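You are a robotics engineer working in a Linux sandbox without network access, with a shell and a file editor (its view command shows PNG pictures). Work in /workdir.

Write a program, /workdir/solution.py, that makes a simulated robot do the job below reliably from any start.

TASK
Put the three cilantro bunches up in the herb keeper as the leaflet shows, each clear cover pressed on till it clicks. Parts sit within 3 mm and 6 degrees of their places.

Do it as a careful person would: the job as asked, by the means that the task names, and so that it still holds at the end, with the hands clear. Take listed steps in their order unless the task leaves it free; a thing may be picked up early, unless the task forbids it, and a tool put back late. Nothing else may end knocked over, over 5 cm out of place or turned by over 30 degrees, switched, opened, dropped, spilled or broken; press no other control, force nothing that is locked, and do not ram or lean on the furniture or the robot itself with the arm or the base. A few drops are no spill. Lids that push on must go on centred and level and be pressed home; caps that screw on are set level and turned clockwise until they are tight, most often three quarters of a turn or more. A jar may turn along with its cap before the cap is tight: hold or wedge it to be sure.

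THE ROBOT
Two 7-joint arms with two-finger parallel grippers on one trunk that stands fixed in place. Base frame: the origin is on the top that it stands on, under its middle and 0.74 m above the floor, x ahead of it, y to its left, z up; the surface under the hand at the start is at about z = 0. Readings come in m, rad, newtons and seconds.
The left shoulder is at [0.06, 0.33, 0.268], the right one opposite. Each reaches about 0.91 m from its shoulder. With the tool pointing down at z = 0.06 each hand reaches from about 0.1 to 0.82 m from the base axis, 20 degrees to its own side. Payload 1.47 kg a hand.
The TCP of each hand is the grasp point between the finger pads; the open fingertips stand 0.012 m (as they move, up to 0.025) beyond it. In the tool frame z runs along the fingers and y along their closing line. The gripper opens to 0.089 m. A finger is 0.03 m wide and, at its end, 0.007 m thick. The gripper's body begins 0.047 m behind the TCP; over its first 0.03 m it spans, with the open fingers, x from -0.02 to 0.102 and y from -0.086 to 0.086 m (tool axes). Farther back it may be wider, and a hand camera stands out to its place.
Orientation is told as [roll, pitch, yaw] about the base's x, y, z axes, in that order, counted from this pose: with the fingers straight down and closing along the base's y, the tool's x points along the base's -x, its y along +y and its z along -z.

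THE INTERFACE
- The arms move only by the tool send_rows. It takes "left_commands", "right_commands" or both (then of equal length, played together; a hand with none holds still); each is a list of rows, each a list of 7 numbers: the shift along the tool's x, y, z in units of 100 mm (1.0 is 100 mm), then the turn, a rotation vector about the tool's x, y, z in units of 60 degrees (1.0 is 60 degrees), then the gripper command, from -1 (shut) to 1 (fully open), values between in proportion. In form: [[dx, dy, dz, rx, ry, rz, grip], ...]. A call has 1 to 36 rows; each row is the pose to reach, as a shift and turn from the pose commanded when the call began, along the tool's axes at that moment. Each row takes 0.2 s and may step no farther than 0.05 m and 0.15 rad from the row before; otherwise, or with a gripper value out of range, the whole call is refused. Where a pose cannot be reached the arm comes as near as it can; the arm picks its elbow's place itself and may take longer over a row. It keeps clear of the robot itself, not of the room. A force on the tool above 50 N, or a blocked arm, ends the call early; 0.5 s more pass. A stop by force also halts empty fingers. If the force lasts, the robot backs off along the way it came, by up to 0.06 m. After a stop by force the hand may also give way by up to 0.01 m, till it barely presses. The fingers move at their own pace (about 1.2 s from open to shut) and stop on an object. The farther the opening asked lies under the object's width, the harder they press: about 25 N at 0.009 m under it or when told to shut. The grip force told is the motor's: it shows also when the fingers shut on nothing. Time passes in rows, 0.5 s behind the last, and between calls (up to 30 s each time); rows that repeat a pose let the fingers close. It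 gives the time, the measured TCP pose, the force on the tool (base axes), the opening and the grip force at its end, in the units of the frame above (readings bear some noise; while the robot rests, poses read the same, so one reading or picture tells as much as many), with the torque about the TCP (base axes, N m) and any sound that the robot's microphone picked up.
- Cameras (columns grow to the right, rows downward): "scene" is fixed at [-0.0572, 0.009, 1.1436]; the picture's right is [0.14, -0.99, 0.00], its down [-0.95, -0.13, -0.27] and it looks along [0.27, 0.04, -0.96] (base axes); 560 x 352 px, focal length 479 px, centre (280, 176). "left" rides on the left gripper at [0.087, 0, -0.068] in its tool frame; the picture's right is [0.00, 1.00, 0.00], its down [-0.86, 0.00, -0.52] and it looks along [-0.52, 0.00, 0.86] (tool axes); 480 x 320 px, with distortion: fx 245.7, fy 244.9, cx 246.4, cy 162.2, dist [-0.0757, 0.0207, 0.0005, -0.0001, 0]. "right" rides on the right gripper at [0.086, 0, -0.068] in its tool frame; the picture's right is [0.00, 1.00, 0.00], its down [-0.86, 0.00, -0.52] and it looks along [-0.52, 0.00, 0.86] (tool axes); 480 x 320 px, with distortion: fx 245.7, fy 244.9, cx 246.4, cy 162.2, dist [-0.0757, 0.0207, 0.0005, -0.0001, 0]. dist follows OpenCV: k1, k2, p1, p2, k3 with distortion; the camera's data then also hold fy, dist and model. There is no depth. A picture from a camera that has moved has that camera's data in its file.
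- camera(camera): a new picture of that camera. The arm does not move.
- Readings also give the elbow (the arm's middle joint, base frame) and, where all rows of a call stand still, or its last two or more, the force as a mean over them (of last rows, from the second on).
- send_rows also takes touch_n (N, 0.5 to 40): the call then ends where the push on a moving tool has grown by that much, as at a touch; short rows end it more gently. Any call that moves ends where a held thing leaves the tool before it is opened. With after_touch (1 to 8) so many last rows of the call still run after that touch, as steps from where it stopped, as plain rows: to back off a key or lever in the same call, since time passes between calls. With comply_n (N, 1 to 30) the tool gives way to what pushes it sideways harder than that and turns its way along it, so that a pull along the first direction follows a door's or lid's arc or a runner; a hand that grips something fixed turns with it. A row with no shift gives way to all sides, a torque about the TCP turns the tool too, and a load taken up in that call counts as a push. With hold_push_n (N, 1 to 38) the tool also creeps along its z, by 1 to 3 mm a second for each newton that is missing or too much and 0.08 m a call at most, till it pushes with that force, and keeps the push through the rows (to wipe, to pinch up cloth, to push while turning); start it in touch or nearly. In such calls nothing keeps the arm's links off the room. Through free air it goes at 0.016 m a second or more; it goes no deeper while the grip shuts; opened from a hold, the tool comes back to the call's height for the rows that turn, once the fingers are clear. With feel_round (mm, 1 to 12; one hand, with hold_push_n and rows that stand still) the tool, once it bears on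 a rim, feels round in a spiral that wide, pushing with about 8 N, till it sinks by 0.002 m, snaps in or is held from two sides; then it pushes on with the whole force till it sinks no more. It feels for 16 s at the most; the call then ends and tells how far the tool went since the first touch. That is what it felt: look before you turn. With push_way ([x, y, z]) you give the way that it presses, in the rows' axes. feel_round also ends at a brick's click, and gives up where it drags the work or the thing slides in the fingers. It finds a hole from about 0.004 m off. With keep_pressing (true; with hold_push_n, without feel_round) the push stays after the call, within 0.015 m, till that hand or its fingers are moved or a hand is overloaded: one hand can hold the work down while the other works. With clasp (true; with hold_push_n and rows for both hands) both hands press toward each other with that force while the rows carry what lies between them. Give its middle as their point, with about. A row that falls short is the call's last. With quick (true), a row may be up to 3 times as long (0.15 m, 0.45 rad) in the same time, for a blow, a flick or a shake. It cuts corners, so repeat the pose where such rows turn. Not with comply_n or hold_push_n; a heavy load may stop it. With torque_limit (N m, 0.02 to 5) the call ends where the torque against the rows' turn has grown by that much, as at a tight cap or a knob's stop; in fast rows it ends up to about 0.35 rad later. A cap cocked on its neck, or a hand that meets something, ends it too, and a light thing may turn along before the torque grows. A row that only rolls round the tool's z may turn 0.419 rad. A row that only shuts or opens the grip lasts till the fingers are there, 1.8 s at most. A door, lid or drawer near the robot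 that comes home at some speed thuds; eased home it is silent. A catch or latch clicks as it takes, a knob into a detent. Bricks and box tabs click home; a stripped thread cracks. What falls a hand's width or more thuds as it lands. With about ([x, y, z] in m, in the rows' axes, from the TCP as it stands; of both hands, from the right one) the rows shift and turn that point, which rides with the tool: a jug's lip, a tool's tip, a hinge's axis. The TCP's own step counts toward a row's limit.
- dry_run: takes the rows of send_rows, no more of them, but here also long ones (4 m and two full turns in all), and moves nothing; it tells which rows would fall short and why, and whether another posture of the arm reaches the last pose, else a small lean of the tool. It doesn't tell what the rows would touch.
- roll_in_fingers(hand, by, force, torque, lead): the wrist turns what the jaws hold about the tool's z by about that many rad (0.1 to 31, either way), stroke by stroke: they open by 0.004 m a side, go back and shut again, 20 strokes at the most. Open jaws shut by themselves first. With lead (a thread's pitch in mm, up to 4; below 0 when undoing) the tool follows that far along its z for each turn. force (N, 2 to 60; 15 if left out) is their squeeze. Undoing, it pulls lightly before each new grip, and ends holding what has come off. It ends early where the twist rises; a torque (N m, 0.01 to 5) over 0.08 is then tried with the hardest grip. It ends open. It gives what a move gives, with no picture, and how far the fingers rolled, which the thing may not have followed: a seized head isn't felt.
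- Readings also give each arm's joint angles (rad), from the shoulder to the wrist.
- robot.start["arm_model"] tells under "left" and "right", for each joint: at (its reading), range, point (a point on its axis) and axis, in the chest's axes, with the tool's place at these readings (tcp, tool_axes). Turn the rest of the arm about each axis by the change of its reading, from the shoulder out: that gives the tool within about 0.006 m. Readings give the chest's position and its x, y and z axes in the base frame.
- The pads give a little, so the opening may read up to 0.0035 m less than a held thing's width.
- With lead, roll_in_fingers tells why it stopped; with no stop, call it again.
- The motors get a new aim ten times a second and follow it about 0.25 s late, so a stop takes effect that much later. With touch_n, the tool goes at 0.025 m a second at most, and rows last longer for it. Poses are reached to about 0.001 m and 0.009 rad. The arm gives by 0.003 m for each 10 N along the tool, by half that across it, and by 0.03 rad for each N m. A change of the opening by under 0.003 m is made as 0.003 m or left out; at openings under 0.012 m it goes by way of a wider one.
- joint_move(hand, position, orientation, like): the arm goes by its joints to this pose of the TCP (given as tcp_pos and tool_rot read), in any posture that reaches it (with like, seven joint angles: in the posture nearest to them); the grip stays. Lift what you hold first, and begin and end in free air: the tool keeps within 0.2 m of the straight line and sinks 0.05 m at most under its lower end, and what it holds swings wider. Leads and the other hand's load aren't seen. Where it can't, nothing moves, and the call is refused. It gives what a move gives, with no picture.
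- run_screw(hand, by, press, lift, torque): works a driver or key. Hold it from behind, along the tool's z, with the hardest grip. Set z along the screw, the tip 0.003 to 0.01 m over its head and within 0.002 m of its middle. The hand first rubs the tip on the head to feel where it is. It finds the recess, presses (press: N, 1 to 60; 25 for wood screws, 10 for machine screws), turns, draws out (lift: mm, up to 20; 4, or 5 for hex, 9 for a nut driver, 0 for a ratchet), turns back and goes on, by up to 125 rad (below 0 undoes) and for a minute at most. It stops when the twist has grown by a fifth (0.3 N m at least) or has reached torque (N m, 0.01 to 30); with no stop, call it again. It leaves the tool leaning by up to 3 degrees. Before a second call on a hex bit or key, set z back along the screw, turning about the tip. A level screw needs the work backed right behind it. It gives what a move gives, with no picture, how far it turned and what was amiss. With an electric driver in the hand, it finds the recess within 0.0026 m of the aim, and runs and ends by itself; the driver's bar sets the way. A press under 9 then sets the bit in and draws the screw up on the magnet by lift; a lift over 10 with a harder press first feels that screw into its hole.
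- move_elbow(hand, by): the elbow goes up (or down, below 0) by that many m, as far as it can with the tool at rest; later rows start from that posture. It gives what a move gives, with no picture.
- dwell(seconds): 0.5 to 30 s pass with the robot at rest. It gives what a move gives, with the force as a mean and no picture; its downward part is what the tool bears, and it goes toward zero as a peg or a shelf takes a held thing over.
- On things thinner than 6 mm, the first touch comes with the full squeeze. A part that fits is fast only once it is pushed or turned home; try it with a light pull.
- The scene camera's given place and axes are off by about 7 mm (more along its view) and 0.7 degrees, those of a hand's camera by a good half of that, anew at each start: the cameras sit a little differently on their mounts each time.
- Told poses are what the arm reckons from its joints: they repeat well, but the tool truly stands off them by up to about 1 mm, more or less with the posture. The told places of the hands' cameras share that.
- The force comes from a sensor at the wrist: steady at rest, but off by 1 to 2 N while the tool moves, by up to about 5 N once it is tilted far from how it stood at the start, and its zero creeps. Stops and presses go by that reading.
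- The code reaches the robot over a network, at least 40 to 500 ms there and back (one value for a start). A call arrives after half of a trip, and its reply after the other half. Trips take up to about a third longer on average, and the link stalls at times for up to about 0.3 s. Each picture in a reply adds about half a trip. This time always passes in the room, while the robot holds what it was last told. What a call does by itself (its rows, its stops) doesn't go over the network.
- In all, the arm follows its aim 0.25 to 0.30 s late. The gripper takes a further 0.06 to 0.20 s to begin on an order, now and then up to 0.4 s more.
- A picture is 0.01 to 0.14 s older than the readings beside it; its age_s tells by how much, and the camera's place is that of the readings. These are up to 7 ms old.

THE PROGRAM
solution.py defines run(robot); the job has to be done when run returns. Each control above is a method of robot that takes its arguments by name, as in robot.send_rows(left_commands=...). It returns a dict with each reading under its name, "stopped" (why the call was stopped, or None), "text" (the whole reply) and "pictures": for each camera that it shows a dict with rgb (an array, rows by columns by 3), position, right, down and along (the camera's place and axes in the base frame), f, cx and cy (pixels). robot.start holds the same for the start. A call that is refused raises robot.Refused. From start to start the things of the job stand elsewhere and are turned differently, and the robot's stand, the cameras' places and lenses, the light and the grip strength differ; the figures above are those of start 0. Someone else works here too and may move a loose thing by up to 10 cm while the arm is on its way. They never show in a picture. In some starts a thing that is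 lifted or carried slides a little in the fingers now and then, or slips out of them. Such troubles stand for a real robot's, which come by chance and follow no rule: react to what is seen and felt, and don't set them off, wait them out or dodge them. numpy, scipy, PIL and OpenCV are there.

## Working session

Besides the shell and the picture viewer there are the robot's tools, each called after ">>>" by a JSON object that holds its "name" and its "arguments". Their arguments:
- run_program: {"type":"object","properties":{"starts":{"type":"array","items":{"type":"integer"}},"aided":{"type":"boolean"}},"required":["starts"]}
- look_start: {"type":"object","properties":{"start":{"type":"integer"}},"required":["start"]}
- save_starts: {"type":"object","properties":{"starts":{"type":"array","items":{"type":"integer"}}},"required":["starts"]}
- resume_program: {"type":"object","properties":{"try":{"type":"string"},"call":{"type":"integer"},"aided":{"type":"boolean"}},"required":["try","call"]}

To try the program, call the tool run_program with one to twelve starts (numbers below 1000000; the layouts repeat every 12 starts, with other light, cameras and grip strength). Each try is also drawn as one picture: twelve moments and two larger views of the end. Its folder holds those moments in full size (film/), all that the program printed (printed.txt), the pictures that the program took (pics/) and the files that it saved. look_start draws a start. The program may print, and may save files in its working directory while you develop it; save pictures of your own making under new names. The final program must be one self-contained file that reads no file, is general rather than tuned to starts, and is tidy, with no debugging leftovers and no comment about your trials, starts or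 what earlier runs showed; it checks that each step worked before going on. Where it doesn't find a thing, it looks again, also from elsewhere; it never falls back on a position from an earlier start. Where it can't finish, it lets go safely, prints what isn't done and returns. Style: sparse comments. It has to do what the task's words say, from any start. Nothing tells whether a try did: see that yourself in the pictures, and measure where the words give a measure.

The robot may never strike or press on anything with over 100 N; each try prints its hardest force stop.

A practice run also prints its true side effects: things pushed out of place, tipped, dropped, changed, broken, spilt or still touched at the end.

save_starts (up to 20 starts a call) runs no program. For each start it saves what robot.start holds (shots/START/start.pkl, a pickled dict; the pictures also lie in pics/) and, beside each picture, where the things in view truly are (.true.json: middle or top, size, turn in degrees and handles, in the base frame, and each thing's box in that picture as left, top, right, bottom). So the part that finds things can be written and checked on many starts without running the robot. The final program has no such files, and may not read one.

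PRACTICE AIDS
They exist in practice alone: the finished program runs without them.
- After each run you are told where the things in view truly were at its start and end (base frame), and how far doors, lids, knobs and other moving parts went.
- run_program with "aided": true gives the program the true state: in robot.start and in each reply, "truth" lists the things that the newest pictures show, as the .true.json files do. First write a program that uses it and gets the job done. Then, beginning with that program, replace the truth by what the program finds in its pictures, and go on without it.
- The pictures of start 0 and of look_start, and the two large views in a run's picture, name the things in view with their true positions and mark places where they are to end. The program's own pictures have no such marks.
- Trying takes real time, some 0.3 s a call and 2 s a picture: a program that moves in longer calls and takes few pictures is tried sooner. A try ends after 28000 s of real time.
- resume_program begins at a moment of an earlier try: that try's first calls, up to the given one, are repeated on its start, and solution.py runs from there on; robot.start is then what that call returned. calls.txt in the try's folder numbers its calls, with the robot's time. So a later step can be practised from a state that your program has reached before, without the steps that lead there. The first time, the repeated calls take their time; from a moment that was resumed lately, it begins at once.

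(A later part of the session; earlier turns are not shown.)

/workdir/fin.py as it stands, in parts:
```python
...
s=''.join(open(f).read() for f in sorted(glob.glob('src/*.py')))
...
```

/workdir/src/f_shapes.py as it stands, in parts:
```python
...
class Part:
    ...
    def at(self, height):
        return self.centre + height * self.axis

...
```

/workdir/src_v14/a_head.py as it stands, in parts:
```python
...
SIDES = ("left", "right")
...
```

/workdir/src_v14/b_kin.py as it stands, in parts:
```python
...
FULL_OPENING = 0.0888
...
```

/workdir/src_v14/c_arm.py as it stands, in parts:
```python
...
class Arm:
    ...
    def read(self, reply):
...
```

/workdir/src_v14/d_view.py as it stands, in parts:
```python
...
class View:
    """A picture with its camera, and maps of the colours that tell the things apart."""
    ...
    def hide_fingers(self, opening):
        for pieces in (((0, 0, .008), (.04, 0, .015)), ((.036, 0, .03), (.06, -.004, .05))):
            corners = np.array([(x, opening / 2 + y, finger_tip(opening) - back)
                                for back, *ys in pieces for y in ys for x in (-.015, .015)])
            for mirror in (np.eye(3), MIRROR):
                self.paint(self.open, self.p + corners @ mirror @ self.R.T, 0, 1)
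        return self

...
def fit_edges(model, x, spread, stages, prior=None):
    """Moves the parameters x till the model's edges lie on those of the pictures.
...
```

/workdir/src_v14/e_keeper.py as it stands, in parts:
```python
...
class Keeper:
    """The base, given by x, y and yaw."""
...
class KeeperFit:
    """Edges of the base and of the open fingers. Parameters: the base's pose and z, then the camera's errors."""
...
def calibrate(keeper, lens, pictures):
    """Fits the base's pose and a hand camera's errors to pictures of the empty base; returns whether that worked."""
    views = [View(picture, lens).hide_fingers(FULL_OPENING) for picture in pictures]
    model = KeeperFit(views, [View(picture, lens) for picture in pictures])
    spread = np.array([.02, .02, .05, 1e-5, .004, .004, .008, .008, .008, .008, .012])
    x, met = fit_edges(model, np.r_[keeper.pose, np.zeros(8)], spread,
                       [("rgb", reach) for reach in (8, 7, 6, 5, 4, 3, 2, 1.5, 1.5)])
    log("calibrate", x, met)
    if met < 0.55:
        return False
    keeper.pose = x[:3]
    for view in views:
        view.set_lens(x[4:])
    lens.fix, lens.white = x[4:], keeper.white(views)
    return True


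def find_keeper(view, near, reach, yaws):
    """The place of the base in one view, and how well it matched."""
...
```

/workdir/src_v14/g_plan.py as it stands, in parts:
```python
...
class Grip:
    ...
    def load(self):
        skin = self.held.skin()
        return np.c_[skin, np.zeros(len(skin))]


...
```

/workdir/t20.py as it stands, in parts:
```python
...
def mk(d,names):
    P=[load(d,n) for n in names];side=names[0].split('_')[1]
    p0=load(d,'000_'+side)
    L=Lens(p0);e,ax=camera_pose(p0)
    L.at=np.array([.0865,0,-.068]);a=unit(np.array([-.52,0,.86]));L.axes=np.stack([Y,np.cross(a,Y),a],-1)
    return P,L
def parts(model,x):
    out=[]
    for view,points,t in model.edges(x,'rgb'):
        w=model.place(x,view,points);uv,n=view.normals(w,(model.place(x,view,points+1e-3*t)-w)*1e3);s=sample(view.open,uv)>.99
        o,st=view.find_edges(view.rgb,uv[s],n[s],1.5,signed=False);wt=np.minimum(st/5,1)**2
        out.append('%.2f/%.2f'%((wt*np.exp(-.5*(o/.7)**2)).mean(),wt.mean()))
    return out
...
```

```bash
cd /workdir; cat > t22.py <<'EOF'
exec(open('t20.py').read().split("if __name__=='__main__':\n    d='046")[0])
import pickle
st=pickle.load(open('shots/299/start.pkl','rb'))
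def lens(c): return Arm(type('R',(),{'start':st}),c).lens
for c in SIDES: print(lens(c).at.round(4),lens(c).axes.round(3).tolist())
d='046_start299';pose=np.array([.3486,-.0734,0])
for names in (['056_right','062_right','065_right','069_right'],['072_right','078_right','082_right','086_right'],['088_right','095_right','098_right','101_right']):
  P,L=mk(d,names);L=lens('right')
  first=find_keeper(View(P[0],L),pose,(.12,.12),np.radians(np.arange(-20,21,2)))[0]
  for lead,fing in (((),1),((14,12,10),1),((22,18,14,12,10),1),((14,12,10),0),((14,12,10),2)):
    spread=np.array([.02,.02,.05,1e-5,.004,.004,.008,.008,.008,.008,.012])
    views=[View(p,L).hide_fingers(FULL_OPENING) for p in P];model=KeeperFit(views,[View(p,L) for p in P] if fing else ())
    x0=np.r_[first,np.zeros(8)];x=x0
    if fing==2: x,_=fit_edges(KeeperFit(views),x0,spread,[("rgb",r) for r in (*lead,8,6,4)]);lead=()
    x,met=fit_edges(model,x,spread,[("rgb",r) for r in (*lead,8,7,6,5,4,3,2,1.5,1.5)],x0)
    print(lead,fing,'%.2f'%met,x.round(4),parts(model,x),flush=True)
EOF
timeout 100 python3 t22.py
```

```text
[ 0.0869 -0.     -0.0688] [[0.001, -0.855, -0.519], [1.0, 0.002, -0.001], [0.002, -0.519, 0.855]]
[ 0.089  -0.0006 -0.0654] [[-0.0, -0.856, -0.517], [1.0, 0.0, -0.001], [0.001, -0.517, 0.856]]
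() 1 0.42 [ 0.3444 -0.0735 -0.0089 -0.      0.002   0.0045 -0.0003  0.     -0.0238  0.0032  0.0083] ['0.53/0.81', '0.12/0.26', '0.16/0.37', '0.81/1.00', '0.41/0.52', '0.39/0.46', '0.47/0.58', '0.41/0.52']
(14, 12, 10) 1 0.86 [ 0.3503 -0.0756 -0.0035 -0.     -0.001   0.008   0.0008 -0.011  -0.0129  0.0024  0.0015] ['0.79/1.00', '0.96/0.99', '0.85/0.99', '0.74/1.00', '0.95/1.00', '0.94/0.99', '0.95/1.00', '0.93/0.98']
(22, 18, 14, 12, 10) 1 0.86 [ 0.3503 -0.0756 -0.0034 -0.     -0.001   0.008   0.0008 -0.011  -0.0129  0.0023  0.0015] ['0.79/1.00', '0.96/0.99', '0.85/0.99', '0.74/1.00', '0.95/1.00', '0.94/0.99', '0.95/1.00', '0.93/0.98']
(14, 12, 10) 0 0.93 [ 0.3503 -0.0754 -0.0068 -0.     -0.0025  0.0098  0.0036 -0.0039 -0.008   0.0082 -0.0094] ['0.96/1.00', '0.94/0.99', '0.92/0.99', '0.88/1.00']
() 2 0.86 [ 0.3503 -0.0756 -0.0034 -0.     -0.001   0.008   0.0008 -0.011  -0.0129  0.0023  0.0015] ['0.79/1.00', '0.96/0.99', '0.85/0.99', '0.74/1.00', '0.95/1.00', '0.94/0.99', '0.95/1.00', '0.93/0.98']
() 1 0.47 [ 0.3441 -0.0751 -0.0103 -0.      0.0021  0.0039  0.0008 -0.0036 -0.0224  0.0074  0.0023] ['0.56/0.87', '0.29/0.43', '0.20/0.38', '0.84/1.00', '0.43/0.52', '0.41/0.47', '0.46/0.59', '0.46/0.54']
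(14, 12, 10) 1 0.91 [ 0.3502 -0.0756 -0.0022 -0.     -0.0011  0.0081  0.0005 -0.0101 -0.0116  0.0023  0.0037] ['0.90/1.00', '0.96/1.00', '0.91/0.98', '0.84/1.00', '0.93/1.00', '0.95/0.98', '0.96/1.00', '0.96/1.00']
(22, 18, 14, 12, 10) 1 0.91 [ 0.3502 -0.0756 -0.0022 -0.     -0.0011  0.0081  0.0005 -0.0101 -0.0116  0.0023  0.0037] ['0.90/1.00', '0.96/1.00', '0.91/0.98', '0.84/1.00', '0.93/1.00', '0.95/0.98', '0.96/1.00', '0.96/1.00']
(14, 12, 10) 0 0.94 [ 0.3502 -0.0755 -0.0002 -0.     -0.0027  0.0097  0.0021 -0.0043 -0.0058  0.0026 -0.0017] ['0.96/1.00', '0.94/1.00', '0.92/0.98', '0.93/1.00']
() 2 0.91 [ 0.3502 -0.0756 -0.0022 -0.     -0.0011  0.0081  0.0005 -0.0101 -0.0116  0.0023  0.0037] ['0.90/1.00', '0.96/1.00', '0.91/0.98', '0.84/1.00', '0.93/1.00', '0.96/0.98', '0.96/1.00', '0.96/1.00']
() 1 0.40 [ 0.3408 -0.0742  0.0153 -0.     -0.0006 -0.0001  0.0033 -0.0112  0.0012 -0.0108 -0.0226] ['0.98/1.00', '0.13/0.30', '0.21/0.34', '0.20/0.37', '0.41/0.49', '0.40/0.44', '0.37/0.48', '0.38/0.46']
(14, 12, 10) 1 0.88 [ 0.3504 -0.0757 -0.0031 -0.     -0.001   0.0081  0.0007 -0.0104 -0.0131  0.0022  0.0021] ['0.90/1.00', '0.96/1.00', '0.80/1.00', '0.81/1.00', '0.93/1.00', '0.95/1.00', '0.91/1.00', '0.92/1.00']
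(22, 18, 14, 12, 10) 1 0.88 [ 0.3504 -0.0757 -0.0031 -0.     -0.001   0.0081  0.0007 -0.0104 -0.0131  0.0021  0.0021] ['0.90/1.00', '0.96/1.00', '0.80/1.00', '0.81/1.00', '0.93/1.00', '0.95/1.00', '0.91/1.00', '0.92/1.00']
(14, 12, 10) 0 0.92 [ 0.3503 -0.0754 -0.0025 -0.     -0.0023  0.01    0.003  -0.0029 -0.0077  0.0042 -0.0065] ['0.97/1.00', '0.93/1.00', '0.95/1.00', '0.85/1.00']
() 2 0.88 [ 0.3504 -0.0757 -0.0031 -0.     -0.001   0.0081  0.0007 -0.0104 -0.0131  0.0021  0.0021] ['0.90/1.00', '0.96/1.00', '0.80/1.00', '0.81/1.00', '0.93/1.00', '0.95/1.00', '0.91/1.00', '0.92/1.00']
```

```bash
cd /workdir; python3 - <<'EOF'
from ed import rep
import inspect;print(inspect.getsource(rep))
f='src/e_keeper.py';s=open(f).read()
a='''    x, met = fit_edges(model, np.r_[keeper.pose, np.zeros(8)], spread,
                       [("rgb", reach) for reach in (8, 7, 6, 5, 4, 3, 2, 1.5, 1.5)])
'''
b='''    start, fits = np.r_[keeper.pose, np.zeros(8)], []
    for wide in ((), (14, 12, 10), (22, 18, 14, 12, 10)):  # a camera that sits far off needs a wider search
        stages = [("rgb", reach) for reach in (*wide, 8, 7, 6, 5, 4, 3, 2, 1.5, 1.5)]
        fits.append(fit_edges(model, start, spread, stages))
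        if fits[-1][1] > 0.8:
            break
    x, met = max(fits, key=lambda fit: fit[1])
'''
assert s.count(a)==1;open(f,'w').write(s.replace(a,b))
EOF
python3 fin.py solution.py && python3 -m py_compile solution.py && awk 'length>120' solution.py; diff final_v14.py solution.py; cp solution.py final_v15.py; cp -r src src_v15
cat > t23.py <<'EOF'
import pickle,json,cv2,numpy as np
import solution as S
st=pickle.load(open('shots/299/start.pkl','rb'))
def load(n):
    p=json.load(open(f'runs/046_start299/pics/{n}.json'));p['rgb']=cv2.imread(f'runs/046_start299/pics/{n}.png')[...,::-1].copy()
    for k in('position','right','down','along'): p[k]=np.array(p[k])
    return p
for c,names,pose in (('left',['020_left','027_left','031_left','035_left'],[.35,-.074,0]),('right',['056_right','062_right','065_right','069_right'],[.338,-.07,0])):
    L=S.Arm(type('R',(),{'start':st}),c).lens;K=S.Keeper(np.array(pose))
    print(c,S.calibrate(K,L,[load(n) for n in names]),K.pose.round(4),L.fix.round(4))
EOF
python3 t23.py
```

```text
def rep(f,a,b,n=1):
    s=open('src/'+f).read();assert s.count(a)==n,(f,s.count(a),a[:60]);open('src/'+f,'w').write(s.replace(a,b))

unused in edges {'x', 'channel'}
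unused in edges {'x', 'channel'}
unused in place {'view'}
unused in place {'view'}
unused const _
2192 lines; longest 120
852,853c852,858
<     x, met = fit_edges(model, np.r_[keeper.pose, np.zeros(8)], spread,
<                        [("rgb", reach) for reach in (8, 7, 6, 5, 4, 3, 2, 1.5, 1.5)])
---
>     start, fits = np.r_[keeper.pose, np.zeros(8)], []
>     for wide in ((), (14, 12, 10), (22, 18, 14, 12, 10)):  # a camera that sits far off needs a wider search
>         stages = [("rgb", reach) for reach in (*wide, 8, 7, 6, 5, 4, 3, 2, 1.5, 1.5)]
>         fits.append(fit_edges(model, start, spread, stages))
>         if fits[-1][1] > 0.8:
>             break
>     x, met = max(fits, key=lambda fit: fit[1])
left True [ 0.3486 -0.0734 -0.002 ] [ 0.0029 -0.0005 -0.0054 -0.0059 -0.0057 -0.0041  0.0022]
right True [ 0.3503 -0.0756 -0.0034] [-0.001   0.008   0.0008 -0.011  -0.0129  0.0023  0.0015]
```

>>> {"name": "run_program", "arguments": {"starts": [299,304,305,306,307,308,309,310]}}

```text
start 299: the program ran to its end; ended at 1531 s after 580 calls; force stops 0; side effects: none; picture: runs/048_start299/film.png
truly, at the start (base frame, m): keeper cup middle [0.272, 0.11, 0.039], turned 11.0 degrees; stem holder middle [0.389, 0.108, 0.028], turned -59.0 degrees; cilantro bunch middle [0.292, -0.289, 0.03], turned -90.0 degrees; keeper cup middle [0.217, 0.192, 0.039], turned -110.0 degrees; stem holder middle [0.374, 0.376, 0.024], turned 22.0 degrees; cilantro bunch middle [0.292, -0.364, 0.03], turned -90.0 degrees; keeper cup middle [0.26, 0.416, 0.026], turned 167.0 degrees; stem holder middle [0.345, 0.295, 0.028], turned 89.0 degrees; cilantro bunch middle [0.292, -0.439, 0.03], turned -90.0 degrees; clear cover middle [0.465, -0.262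, 0.038], turned 147.0 degrees; clear cover middle [0.438, -0.382, 0.038], turned -174.0 degrees; clear cover middle [0.472, -0.479, 0.038], turned -45.0 degrees; herb keeper base middle [0.35, -0.074, 0.016], turned -90.0 degrees; cup board middle [0.319, 0.228, 0.005], turned -91.0 degrees; herb keeper leaflet middle [0.608, 0.129, 0.133], turned -83.0 degrees
truly, at the end (base frame, m): keeper cup middle [0.351, -0.159, 0.043], turned 11.0 degrees; stem holder middle [0.351, -0.159, 0.064], turned -78.0 degrees; cilantro bunch middle [0.351, -0.159, 0.09], turned 42.0 degrees; keeper cup middle [0.35, -0.073, 0.043], turned -79.0 degrees; stem holder middle [0.351, 0.011, 0.064], turned -147.0 degrees; cilantro bunch middle [0.351, -0.072, 0.09], turned 58.0 degrees; keeper cup middle [0.351, 0.012, 0.043], turned 12.0 degrees; stem holder middle [0.351, -0.072, 0.064], turned 84.0 degrees; cilantro bunch middle [0.35, 0.012, 0.09], turned 54.0 degrees; clear cover middle [0.35, -0.073, 0.118], turned -166.0 degrees; clear cover middle [0.351, -0.159, 0.118], turned 68.0 degrees; clear cover middle [0.351, 0.011, 0.118], turned 91.0 degrees; herb board middle [0.345, -0.364, 0.011], turned -90.0 degrees; cup board middle [0.319, 0.228, 0.005], turned -91.0 degrees
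truly, parts that move: top right island unit drawer slides from 0 (shut) to 475 (open) mm: 0 at the start, 0 to 0 on the way, 0 at the end; second right island unit drawer slides from 0 (shut) to 475 (open) mm: 0 at the start, 0 to 0 on the way, 0 at the end
Looking again, as the bunch could not be gripped
Looking again, as the bunch does not show between the fingers
Done: all three covers clicked.

start 304: the program ran to its end; ended at 1094 s after 492 calls; force stops 0; side effects: none; picture: runs/048_start304/film.png
truly, at the start (base frame, m): keeper cup middle [0.193, 0.099, 0.035], turned -99.0 degrees; stem holder middle [0.413, 0.129, 0.028], turned 25.0 degrees; cilantro bunch middle [0.285, -0.311, 0.03], turned -85.0 degrees; keeper cup middle [0.26, 0.226, 0.039], turned -90.0 degrees; stem holder middle [0.339, 0.329, 0.028], turned -13.0 degrees; cilantro bunch middle [0.291, -0.386, 0.03], turned -85.0 degrees; keeper cup middle [0.227, 0.312, 0.039], turned 134.0 degrees; stem holder middle [0.436, 0.336, 0.023], turned 54.0 degrees; cilantro bunch middle [0.298, -0.461, 0.03], turned -85.0 degrees; clear cover middle [0.413, -0.286, 0.038], turned 57.0 degrees; clear cover middle [0.469, -0.366, 0.038], turned -166.0 degrees; clear cover middle [0.484, -0.48, 0.038], turned -43.0 degrees; herb keeper base middle [0.35, -0.074, 0.016], turned -90.0 degrees; herb keeper leaflet middle [0.584, 0.059, 0.133], turned -91.0 degrees; cup board middle [0.315, 0.226, 0.005], turned -90.0 degrees; herb board middle [0.344, -0.381, 0.011], turned -85.0 degrees
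truly, at the end (base frame, m): keeper cup middle [0.351, 0.011, 0.043], turned -120.0 degrees; stem holder middle [0.35, -0.158, 0.064], turned 27.0 degrees; cilantro bunch middle [0.349, -0.158, 0.09], turned 46.0 degrees; keeper cup middle [0.35, -0.158, 0.043], turned -79.0 degrees; stem holder middle [0.351, 0.011, 0.064], turned -14.0 degrees; cilantro bunch middle [0.35, -0.072, 0.09], turned 36.0 degrees; keeper cup middle [0.35, -0.073, 0.043], turned 102.0 degrees; stem holder middle [0.349, -0.073, 0.064], turned 11.0 degrees; cilantro bunch middle [0.35, 0.011, 0.09], turned 39.0 degrees; clear cover middle [0.35, -0.158, 0.118], turned -148.0 degrees; clear cover middle [0.351, 0.011, 0.118], turned -148.0 degrees; clear cover middle [0.35, -0.073, 0.118], turned 37.0 degrees; herb board middle [0.344, -0.381, 0.011], turned -85.0 degrees; cup board middle [0.315, 0.226, 0.005], turned -90.0 degrees
Looking again, as the cover is not where it was
Done: all three covers clicked.

start 305: the program ran to its end; ended at 1007 s after 493 calls; force stops 0; side effects: none; picture: runs/048_start305/film.png
truly, at the start (base frame, m): keeper cup middle [0.231, 0.113, 0.039], turned 112.0 degrees; stem holder middle [0.313, 0.107, 0.028], turned -21.0 degrees; cilantro bunch middle [0.242, -0.289, 0.03], turned -90.0 degrees; keeper cup middle [0.19, 0.233, 0.039], turned 111.0 degrees; stem holder middle [0.289, 0.25, 0.028], turned 82.0 degrees; cilantro bunch middle [0.242, -0.364, 0.03], turned -90.0 degrees; stem holder middle [0.363, 0.256, 0.028], turned -91.0 degrees; cilantro bunch middle [0.242, -0.439, 0.03], turned -90.0 degrees; clear cover middle [0.2, -0.191, 0.033], turned 149.0 degrees; clear cover middle [0.416, -0.17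, 0.028], turned -62.0 degrees; clear cover middle [0.382, -0.509, 0.035], turned -134.0 degrees; herb keeper leaflet middle [0.542, 0.205, 0.133], turned -83.0 degrees; herb keeper base middle [0.3, -0.074, 0.016], turned -90.0 degrees; cup board middle [0.268, 0.228, 0.005], turned -87.0 degrees; soup bowl middle [0.78, 0.59, 0.194], turned -90.0 degrees; glass lid middle [0.33, 0.73, 0.2], turned -86.0 degrees
truly, at the end (base frame, m): keeper cup middle [0.3, -0.158, 0.043], turned 113.0 degrees; stem holder middle [0.3, -0.159, 0.064], turned -22.0 degrees; cilantro bunch middle [0.3, -0.159, 0.09], turned 39.0 degrees; keeper cup middle [0.3, 0.012, 0.043], turned -169.0 degrees; stem holder middle [0.299, -0.073, 0.064], turned 76.0 degrees; cilantro bunch middle [0.3, -0.074, 0.09], turned 16.0 degrees; keeper cup middle [0.3, -0.073, 0.043], turned 72.0 degrees; stem holder middle [0.3, 0.012, 0.064], turned -92.0 degrees; cilantro bunch middle [0.301, 0.011, 0.09], turned 29.0 degrees; clear cover middle [0.3, -0.158, 0.118], turned 3.0 degrees; clear cover middle [0.3, 0.012, 0.118], turned -59.0 degrees; clear cover middle [0.3, -0.073, 0.118], turned -16.0 degrees; herb board middle [0.295, -0.364, 0.011], turned -90.0 degrees; cup board middle [0.268, 0.228, 0.005], turned -87.0 degrees
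Looking again, as there is no way to the keeper with the bunch
Done: all three covers clicked.

start 306: the program ran to its end; ended at 1173 s after 575 calls; force stops 0; side effects: none; picture: runs/048_start306/film.png
truly, at the start (base frame, m): keeper cup middle [0.307, 0.216, 0.039], turned 57.0 degrees; stem holder middle [0.338, 0.139, 0.028], turned -3.0 degrees; cilantro bunch middle [0.296, -0.321, 0.03], turned -92.0 degrees; keeper cup middle [0.156, 0.215, 0.026], turned 99.0 degrees; stem holder middle [0.416, 0.105, 0.028], turned 79.0 degrees; cilantro bunch middle [0.293, -0.396, 0.03], turned -92.0 degrees; keeper cup middle [0.233, 0.421, 0.026], turned -148.0 degrees; stem holder middle [0.395, 0.308, 0.028], turned 35.0 degrees; cilantro bunch middle [0.29, -0.47, 0.03], turned -92.0 degrees; clear cover middle [0.458, -0.285, 0.038], turned -169.0 degrees; clear cover middle [0.48, -0.41, 0.038], turned 173.0 degrees; clear cover middle [0.416, -0.479, 0.038], turned 39.0 degrees; herb keeper leaflet middle [0.584, 0.059, 0.133], turned -95.0 degrees; herb keeper base middle [0.35, -0.074, 0.016], turned -90.0 degrees; cup board middle [0.315, 0.226, 0.005], turned -90.0 degrees
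truly, at the end (base frame, m): keeper cup middle [0.351, -0.158, 0.043], turned 58.0 degrees; stem holder middle [0.351, -0.158, 0.064], turned -36.0 degrees; cilantro bunch middle [0.349, -0.074, 0.09], turned 22.0 degrees; keeper cup middle [0.35, -0.073, 0.043], turned -129.0 degrees; stem holder middle [0.35, -0.073, 0.064], turned 70.0 degrees; cilantro bunch middle [0.348, 0.01, 0.09], turned 27.0 degrees; keeper cup middle [0.349, 0.011, 0.043], turned -131.0 degrees; stem holder middle [0.349, 0.011, 0.064], turned 27.0 degrees; cilantro bunch middle [0.35, -0.159, 0.09], turned 74.0 degrees; clear cover middle [0.351, -0.158, 0.118], turned -18.0 degrees; clear cover middle [0.349, 0.011, 0.118], turned -161.0 degrees; clear cover middle [0.35, -0.073, 0.118], turned -49.0 degrees; herb board middle [0.346, -0.398, 0.011], turned -92.0 degrees; cup board middle [0.315, 0.226, 0.005], turned -90.0 degrees
truly, parts that move: top right island unit drawer slides from 0 (shut) to 475 (open) mm: 0 at the start, 0 to 0 on the way, 0 at the end; second right island unit drawer slides from 0 (shut) to 475 (open) mm: 0 at the start, 0 to 0 on the way, 0 at the end
Done: all three covers clicked.

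start 307: the program ran to its end; ended at 1024 s after 472 calls; force stops 0; side effects: none; picture: runs/048_start307/film.png
truly, at the start (base frame, m): keeper cup middle [0.408, 0.253, 0.039], turned 0.0 degrees; stem holder middle [0.335, 0.146, 0.028], turned -123.0 degrees; cilantro bunch middle [0.301, -0.281, 0.03], turned -98.0 degrees; keeper cup middle [0.26, 0.226, 0.039], turned -90.0 degrees; stem holder middle [0.329, 0.279, 0.028], turned -178.0 degrees; cilantro bunch middle [0.291, -0.355, 0.03], turned -98.0 degrees; keeper cup middle [0.193, 0.321, 0.035], turned -99.0 degrees; stem holder middle [0.345, 0.396, 0.022], turned -166.0 degrees; cilantro bunch middle [0.281, -0.43, 0.03], turned -98.0 degrees; clear cover middle [0.483, -0.216, 0.028], turned 158.0 degrees; clear cover middle [0.447, -0.377, 0.066], turned -98.0 degrees; clear cover middle [0.435, -0.466, 0.066], turned -98.0 degrees; glass lid middle [0.38, 0.73, 0.2], turned -86.0 degrees; herb keeper base middle [0.35, -0.074, 0.016], turned -90.0 degrees; ladle middle [0.625, 0.67, 0.204], turned 94.0 degrees; soup bowl middle [0.83, 0.59, 0.194], turned -90.0 degrees
truly, at the end (base frame, m): keeper cup middle [0.349, -0.159, 0.043], turned 11.0 degrees; stem holder middle [0.349, -0.159, 0.064], turned -120.0 degrees; cilantro bunch middle [0.35, -0.159, 0.09], turned 61.0 degrees; keeper cup middle [0.35, -0.074, 0.043], turned -90.0 degrees; stem holder middle [0.349, -0.074, 0.064], turned 161.0 degrees; cilantro bunch middle [0.35, -0.075, 0.09], turned 62.0 degrees; keeper cup middle [0.35, 0.011, 0.043], turned -36.0 degrees; stem holder middle [0.35, 0.011, 0.064], turned 169.0 degrees; cilantro bunch middle [0.35, 0.011, 0.09], turned 32.0 degrees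; clear cover middle [0.349, -0.159, 0.118], turned -40.0 degrees; clear cover middle [0.35, -0.074, 0.118], turned -99.0 degrees; clear cover middle [0.35, 0.011, 0.118], turned -78.0 degrees; herb board middle [0.344, -0.363, 0.011], turned -98.0 degrees; cup board middle [0.315, 0.226, 0.005], turned -90.0 degrees
truly, parts that move: top right island unit drawer slides from 0 (shut) to 475 (open) mm: 0 at the start, 0 to 0 on the way, 0 at the end
Looking again, as the cover is not where it was
Done: all three covers clicked.

start 308: the program ran to its end; ended at 960 s after 463 calls; force stops 0; side effects: none; picture: runs/048_start308/film.png
truly, at the start (base frame, m): keeper cup middle [0.24, 0.03, 0.026], turned 177.0 degrees; stem holder middle [0.36, 0.105, 0.028], turned 98.0 degrees; cilantro bunch middle [0.292, -0.289, 0.03], turned -90.0 degrees; keeper cup middle [0.222, 0.238, 0.039], turned 63.0 degrees; stem holder middle [0.385, 0.212, 0.028], turned -14.0 degrees; cilantro bunch middle [0.292, -0.364, 0.03], turned -90.0 degrees; keeper cup middle [0.266, 0.422, 0.026], turned -41.0 degrees; stem holder middle [0.427, 0.357, 0.024], turned 91.0 degrees; cilantro bunch middle [0.292, -0.439, 0.03], turned -90.0 degrees; clear cover middle [0.496, -0.14, 0.028], turned 52.0 degrees; clear cover middle [0.432, -0.352, 0.038], turned 166.0 degrees; clear cover middle [0.45, -0.454, 0.066], turned -90.0 degrees; herb keeper base middle [0.35, -0.074, 0.016], turned -90.0 degrees; cup board middle [0.309, 0.222, 0.005], turned -93.0 degrees; herb keeper leaflet middle [0.601, 0.198, 0.133], turned -78.0 degrees; herb board middle [0.345, -0.364, 0.011], turned -90.0 degrees
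truly, at the end (base frame, m): keeper cup middle [0.35, -0.074, 0.043], turned -155.0 degrees; stem holder middle [0.349, -0.074, 0.064], turned 77.0 degrees; cilantro bunch middle [0.349, -0.073, 0.09], turned 42.0 degrees; keeper cup middle [0.351, -0.159, 0.043], turned -156.0 degrees; stem holder middle [0.35, -0.159, 0.064], turned -26.0 degrees; cilantro bunch middle [0.35, 0.013, 0.09], turned 55.0 degrees; keeper cup middle [0.35, 0.011, 0.043], turned 175.0 degrees; stem holder middle [0.35, 0.012, 0.064], turned 115.0 degrees; cilantro bunch middle [0.349, -0.159, 0.09], turned 49.0 degrees; clear cover middle [0.35, -0.074, 0.118], turned 109.0 degrees; clear cover middle [0.351, -0.159, 0.118], turned 20.0 degrees; clear cover middle [0.35, 0.011, 0.118], turned -70.0 degrees; herb board middle [0.345, -0.364, 0.011], turned -90.0 degrees; cup board middle [0.309, 0.222, 0.005], turned -93.0 degrees
truly, parts that move: top right island unit drawer slides from 0 (shut) to 475 (open) mm: 0 at the start, 0 to 0 on the way, 0 at the end
Done: all three covers clicked.

start 309: the program ran to its end; ended at 1099 s after 459 calls; force stops 0; side effects: none; picture: runs/048_start309/film.png
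truly, at the start (base frame, m): keeper cup middle [0.254, 0.137, 0.039], turned -88.0 degrees; stem holder middle [0.398, 0.114, 0.028], turned 32.0 degrees; cilantro bunch middle [0.3, -0.306, 0.03], turned -92.0 degrees; keeper cup middle [0.23, 0.209, 0.039], turned -176.0 degrees; stem holder middle [0.344, 0.23, 0.028], turned 152.0 degrees; cilantro bunch middle [0.297, -0.381, 0.03], turned -92.0 degrees; stem holder middle [0.37, 0.346, 0.028], turned -78.0 degrees; cilantro bunch middle [0.294, -0.455, 0.03], turned -92.0 degrees; clear cover middle [0.428, -0.269, 0.038], turned -7.0 degrees; clear cover middle [0.42, -0.36, 0.038], turned -109.0 degrees; clear cover middle [0.484, -0.47, 0.038], turned -32.0 degrees; herb keeper base middle [0.35, -0.074, 0.016], turned -90.0 degrees; cup board middle [0.306, 0.229, 0.005], turned -88.0 degrees; herb keeper leaflet middle [0.605, 0.159, 0.133], turned -82.0 degrees; herb board middle [0.35, -0.383, 0.011], turned -92.0 degrees
truly, at the end (base frame, m): keeper cup middle [0.35, -0.074, 0.043], turned -89.0 degrees; stem holder middle [0.35, -0.159, 0.064], turned 14.0 degrees; cilantro bunch middle [0.35, -0.159, 0.09], turned 59.0 degrees; keeper cup middle [0.351, -0.159, 0.043], turned -87.0 degrees; stem holder middle [0.35, 0.011, 0.064], turned 144.0 degrees; cilantro bunch middle [0.35, 0.012, 0.09], turned 51.0 degrees; keeper cup middle [0.351, 0.011, 0.043], turned 80.0 degrees; stem holder middle [0.35, -0.075, 0.064], turned -90.0 degrees; cilantro bunch middle [0.35, -0.075, 0.09], turned 30.0 degrees; clear cover middle [0.351, -0.159, 0.118], turned -29.0 degrees; clear cover middle [0.35, -0.074, 0.118], turned -5.0 degrees; clear cover middle [0.351, 0.011, 0.118], turned 112.0 degrees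; herb board middle [0.35, -0.383, 0.011], turned -92.0 degrees; cup board middle [0.306, 0.229, 0.005], turned -88.0 degrees
Done: all three covers clicked.

start 310: the program ran to its end; ended at 1160 s after 566 calls; force stops 0; side effects: none; picture: runs/048_start310/film.png
truly, at the start (base frame, m): keeper cup middle [0.155, 0.063, 0.026], turned 74.0 degrees; stem holder middle [0.414, 0.121, 0.028], turned 124.0 degrees; cilantro bunch middle [0.292, -0.289, 0.03], turned -90.0 degrees; keeper cup middle [0.285, 0.227, 0.039], turned 155.0 degrees; stem holder middle [0.291, 0.121, 0.028], turned -115.0 degrees; cilantro bunch middle [0.292, -0.364, 0.03], turned -90.0 degrees; keeper cup middle [0.269, 0.395, 0.026], turned 12.0 degrees; stem holder middle [0.404, 0.324, 0.028], turned 18.0 degrees; cilantro bunch middle [0.292, -0.439, 0.03], turned -90.0 degrees; clear cover middle [0.465, -0.233, 0.038], turned -177.0 degrees; clear cover middle [0.478, -0.391, 0.038], turned -139.0 degrees; clear cover middle [0.47, -0.478, 0.038], turned 48.0 degrees; herb keeper base middle [0.35, -0.074, 0.016], turned -90.0 degrees; glass lid middle [0.38, 0.73, 0.2], turned -86.0 degrees; ladle middle [0.625, 0.67, 0.204], turned 94.0 degrees; herb keeper leaflet middle [0.611, 0.083, 0.133], turned -100.0 degrees
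truly, at the end (base frame, m): keeper cup middle [0.35, 0.011, 0.043], turned 177.0 degrees; stem holder middle [0.349, -0.158, 0.064], turned 137.0 degrees; cilantro bunch middle [0.351, -0.158, 0.09], turned 62.0 degrees; keeper cup middle [0.349, -0.158, 0.043], turned 144.0 degrees; stem holder middle [0.35, 0.011, 0.064], turned -113.0 degrees; cilantro bunch middle [0.35, 0.01, 0.09], turned 37.0 degrees; keeper cup middle [0.35, -0.073, 0.043], turned -175.0 degrees; stem holder middle [0.349, -0.073, 0.064], turned 17.0 degrees; cilantro bunch middle [0.35, -0.074, 0.09], turned 41.0 degrees; clear cover middle [0.35, -0.073, 0.118], turned 169.0 degrees; clear cover middle [0.35, 0.011, 0.118], turned 140.0 degrees; clear cover middle [0.349, -0.158, 0.118], turned -21.0 degrees; herb board middle [0.345, -0.364, 0.011], turned -90.0 degrees; cup board middle [0.311, 0.216, 0.005], turned -89.0 degrees
truly, parts that move: top right island unit drawer slides from 0 (shut) to 475 (open) mm: 0 at the start, 0 to 0 on the way, 0 at the end; second right island unit drawer slides from 0 (shut) to 475 (open) mm: 0 at the start, 0 to 0 on the way, 0 at the end
Done: all three covers clicked.
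```

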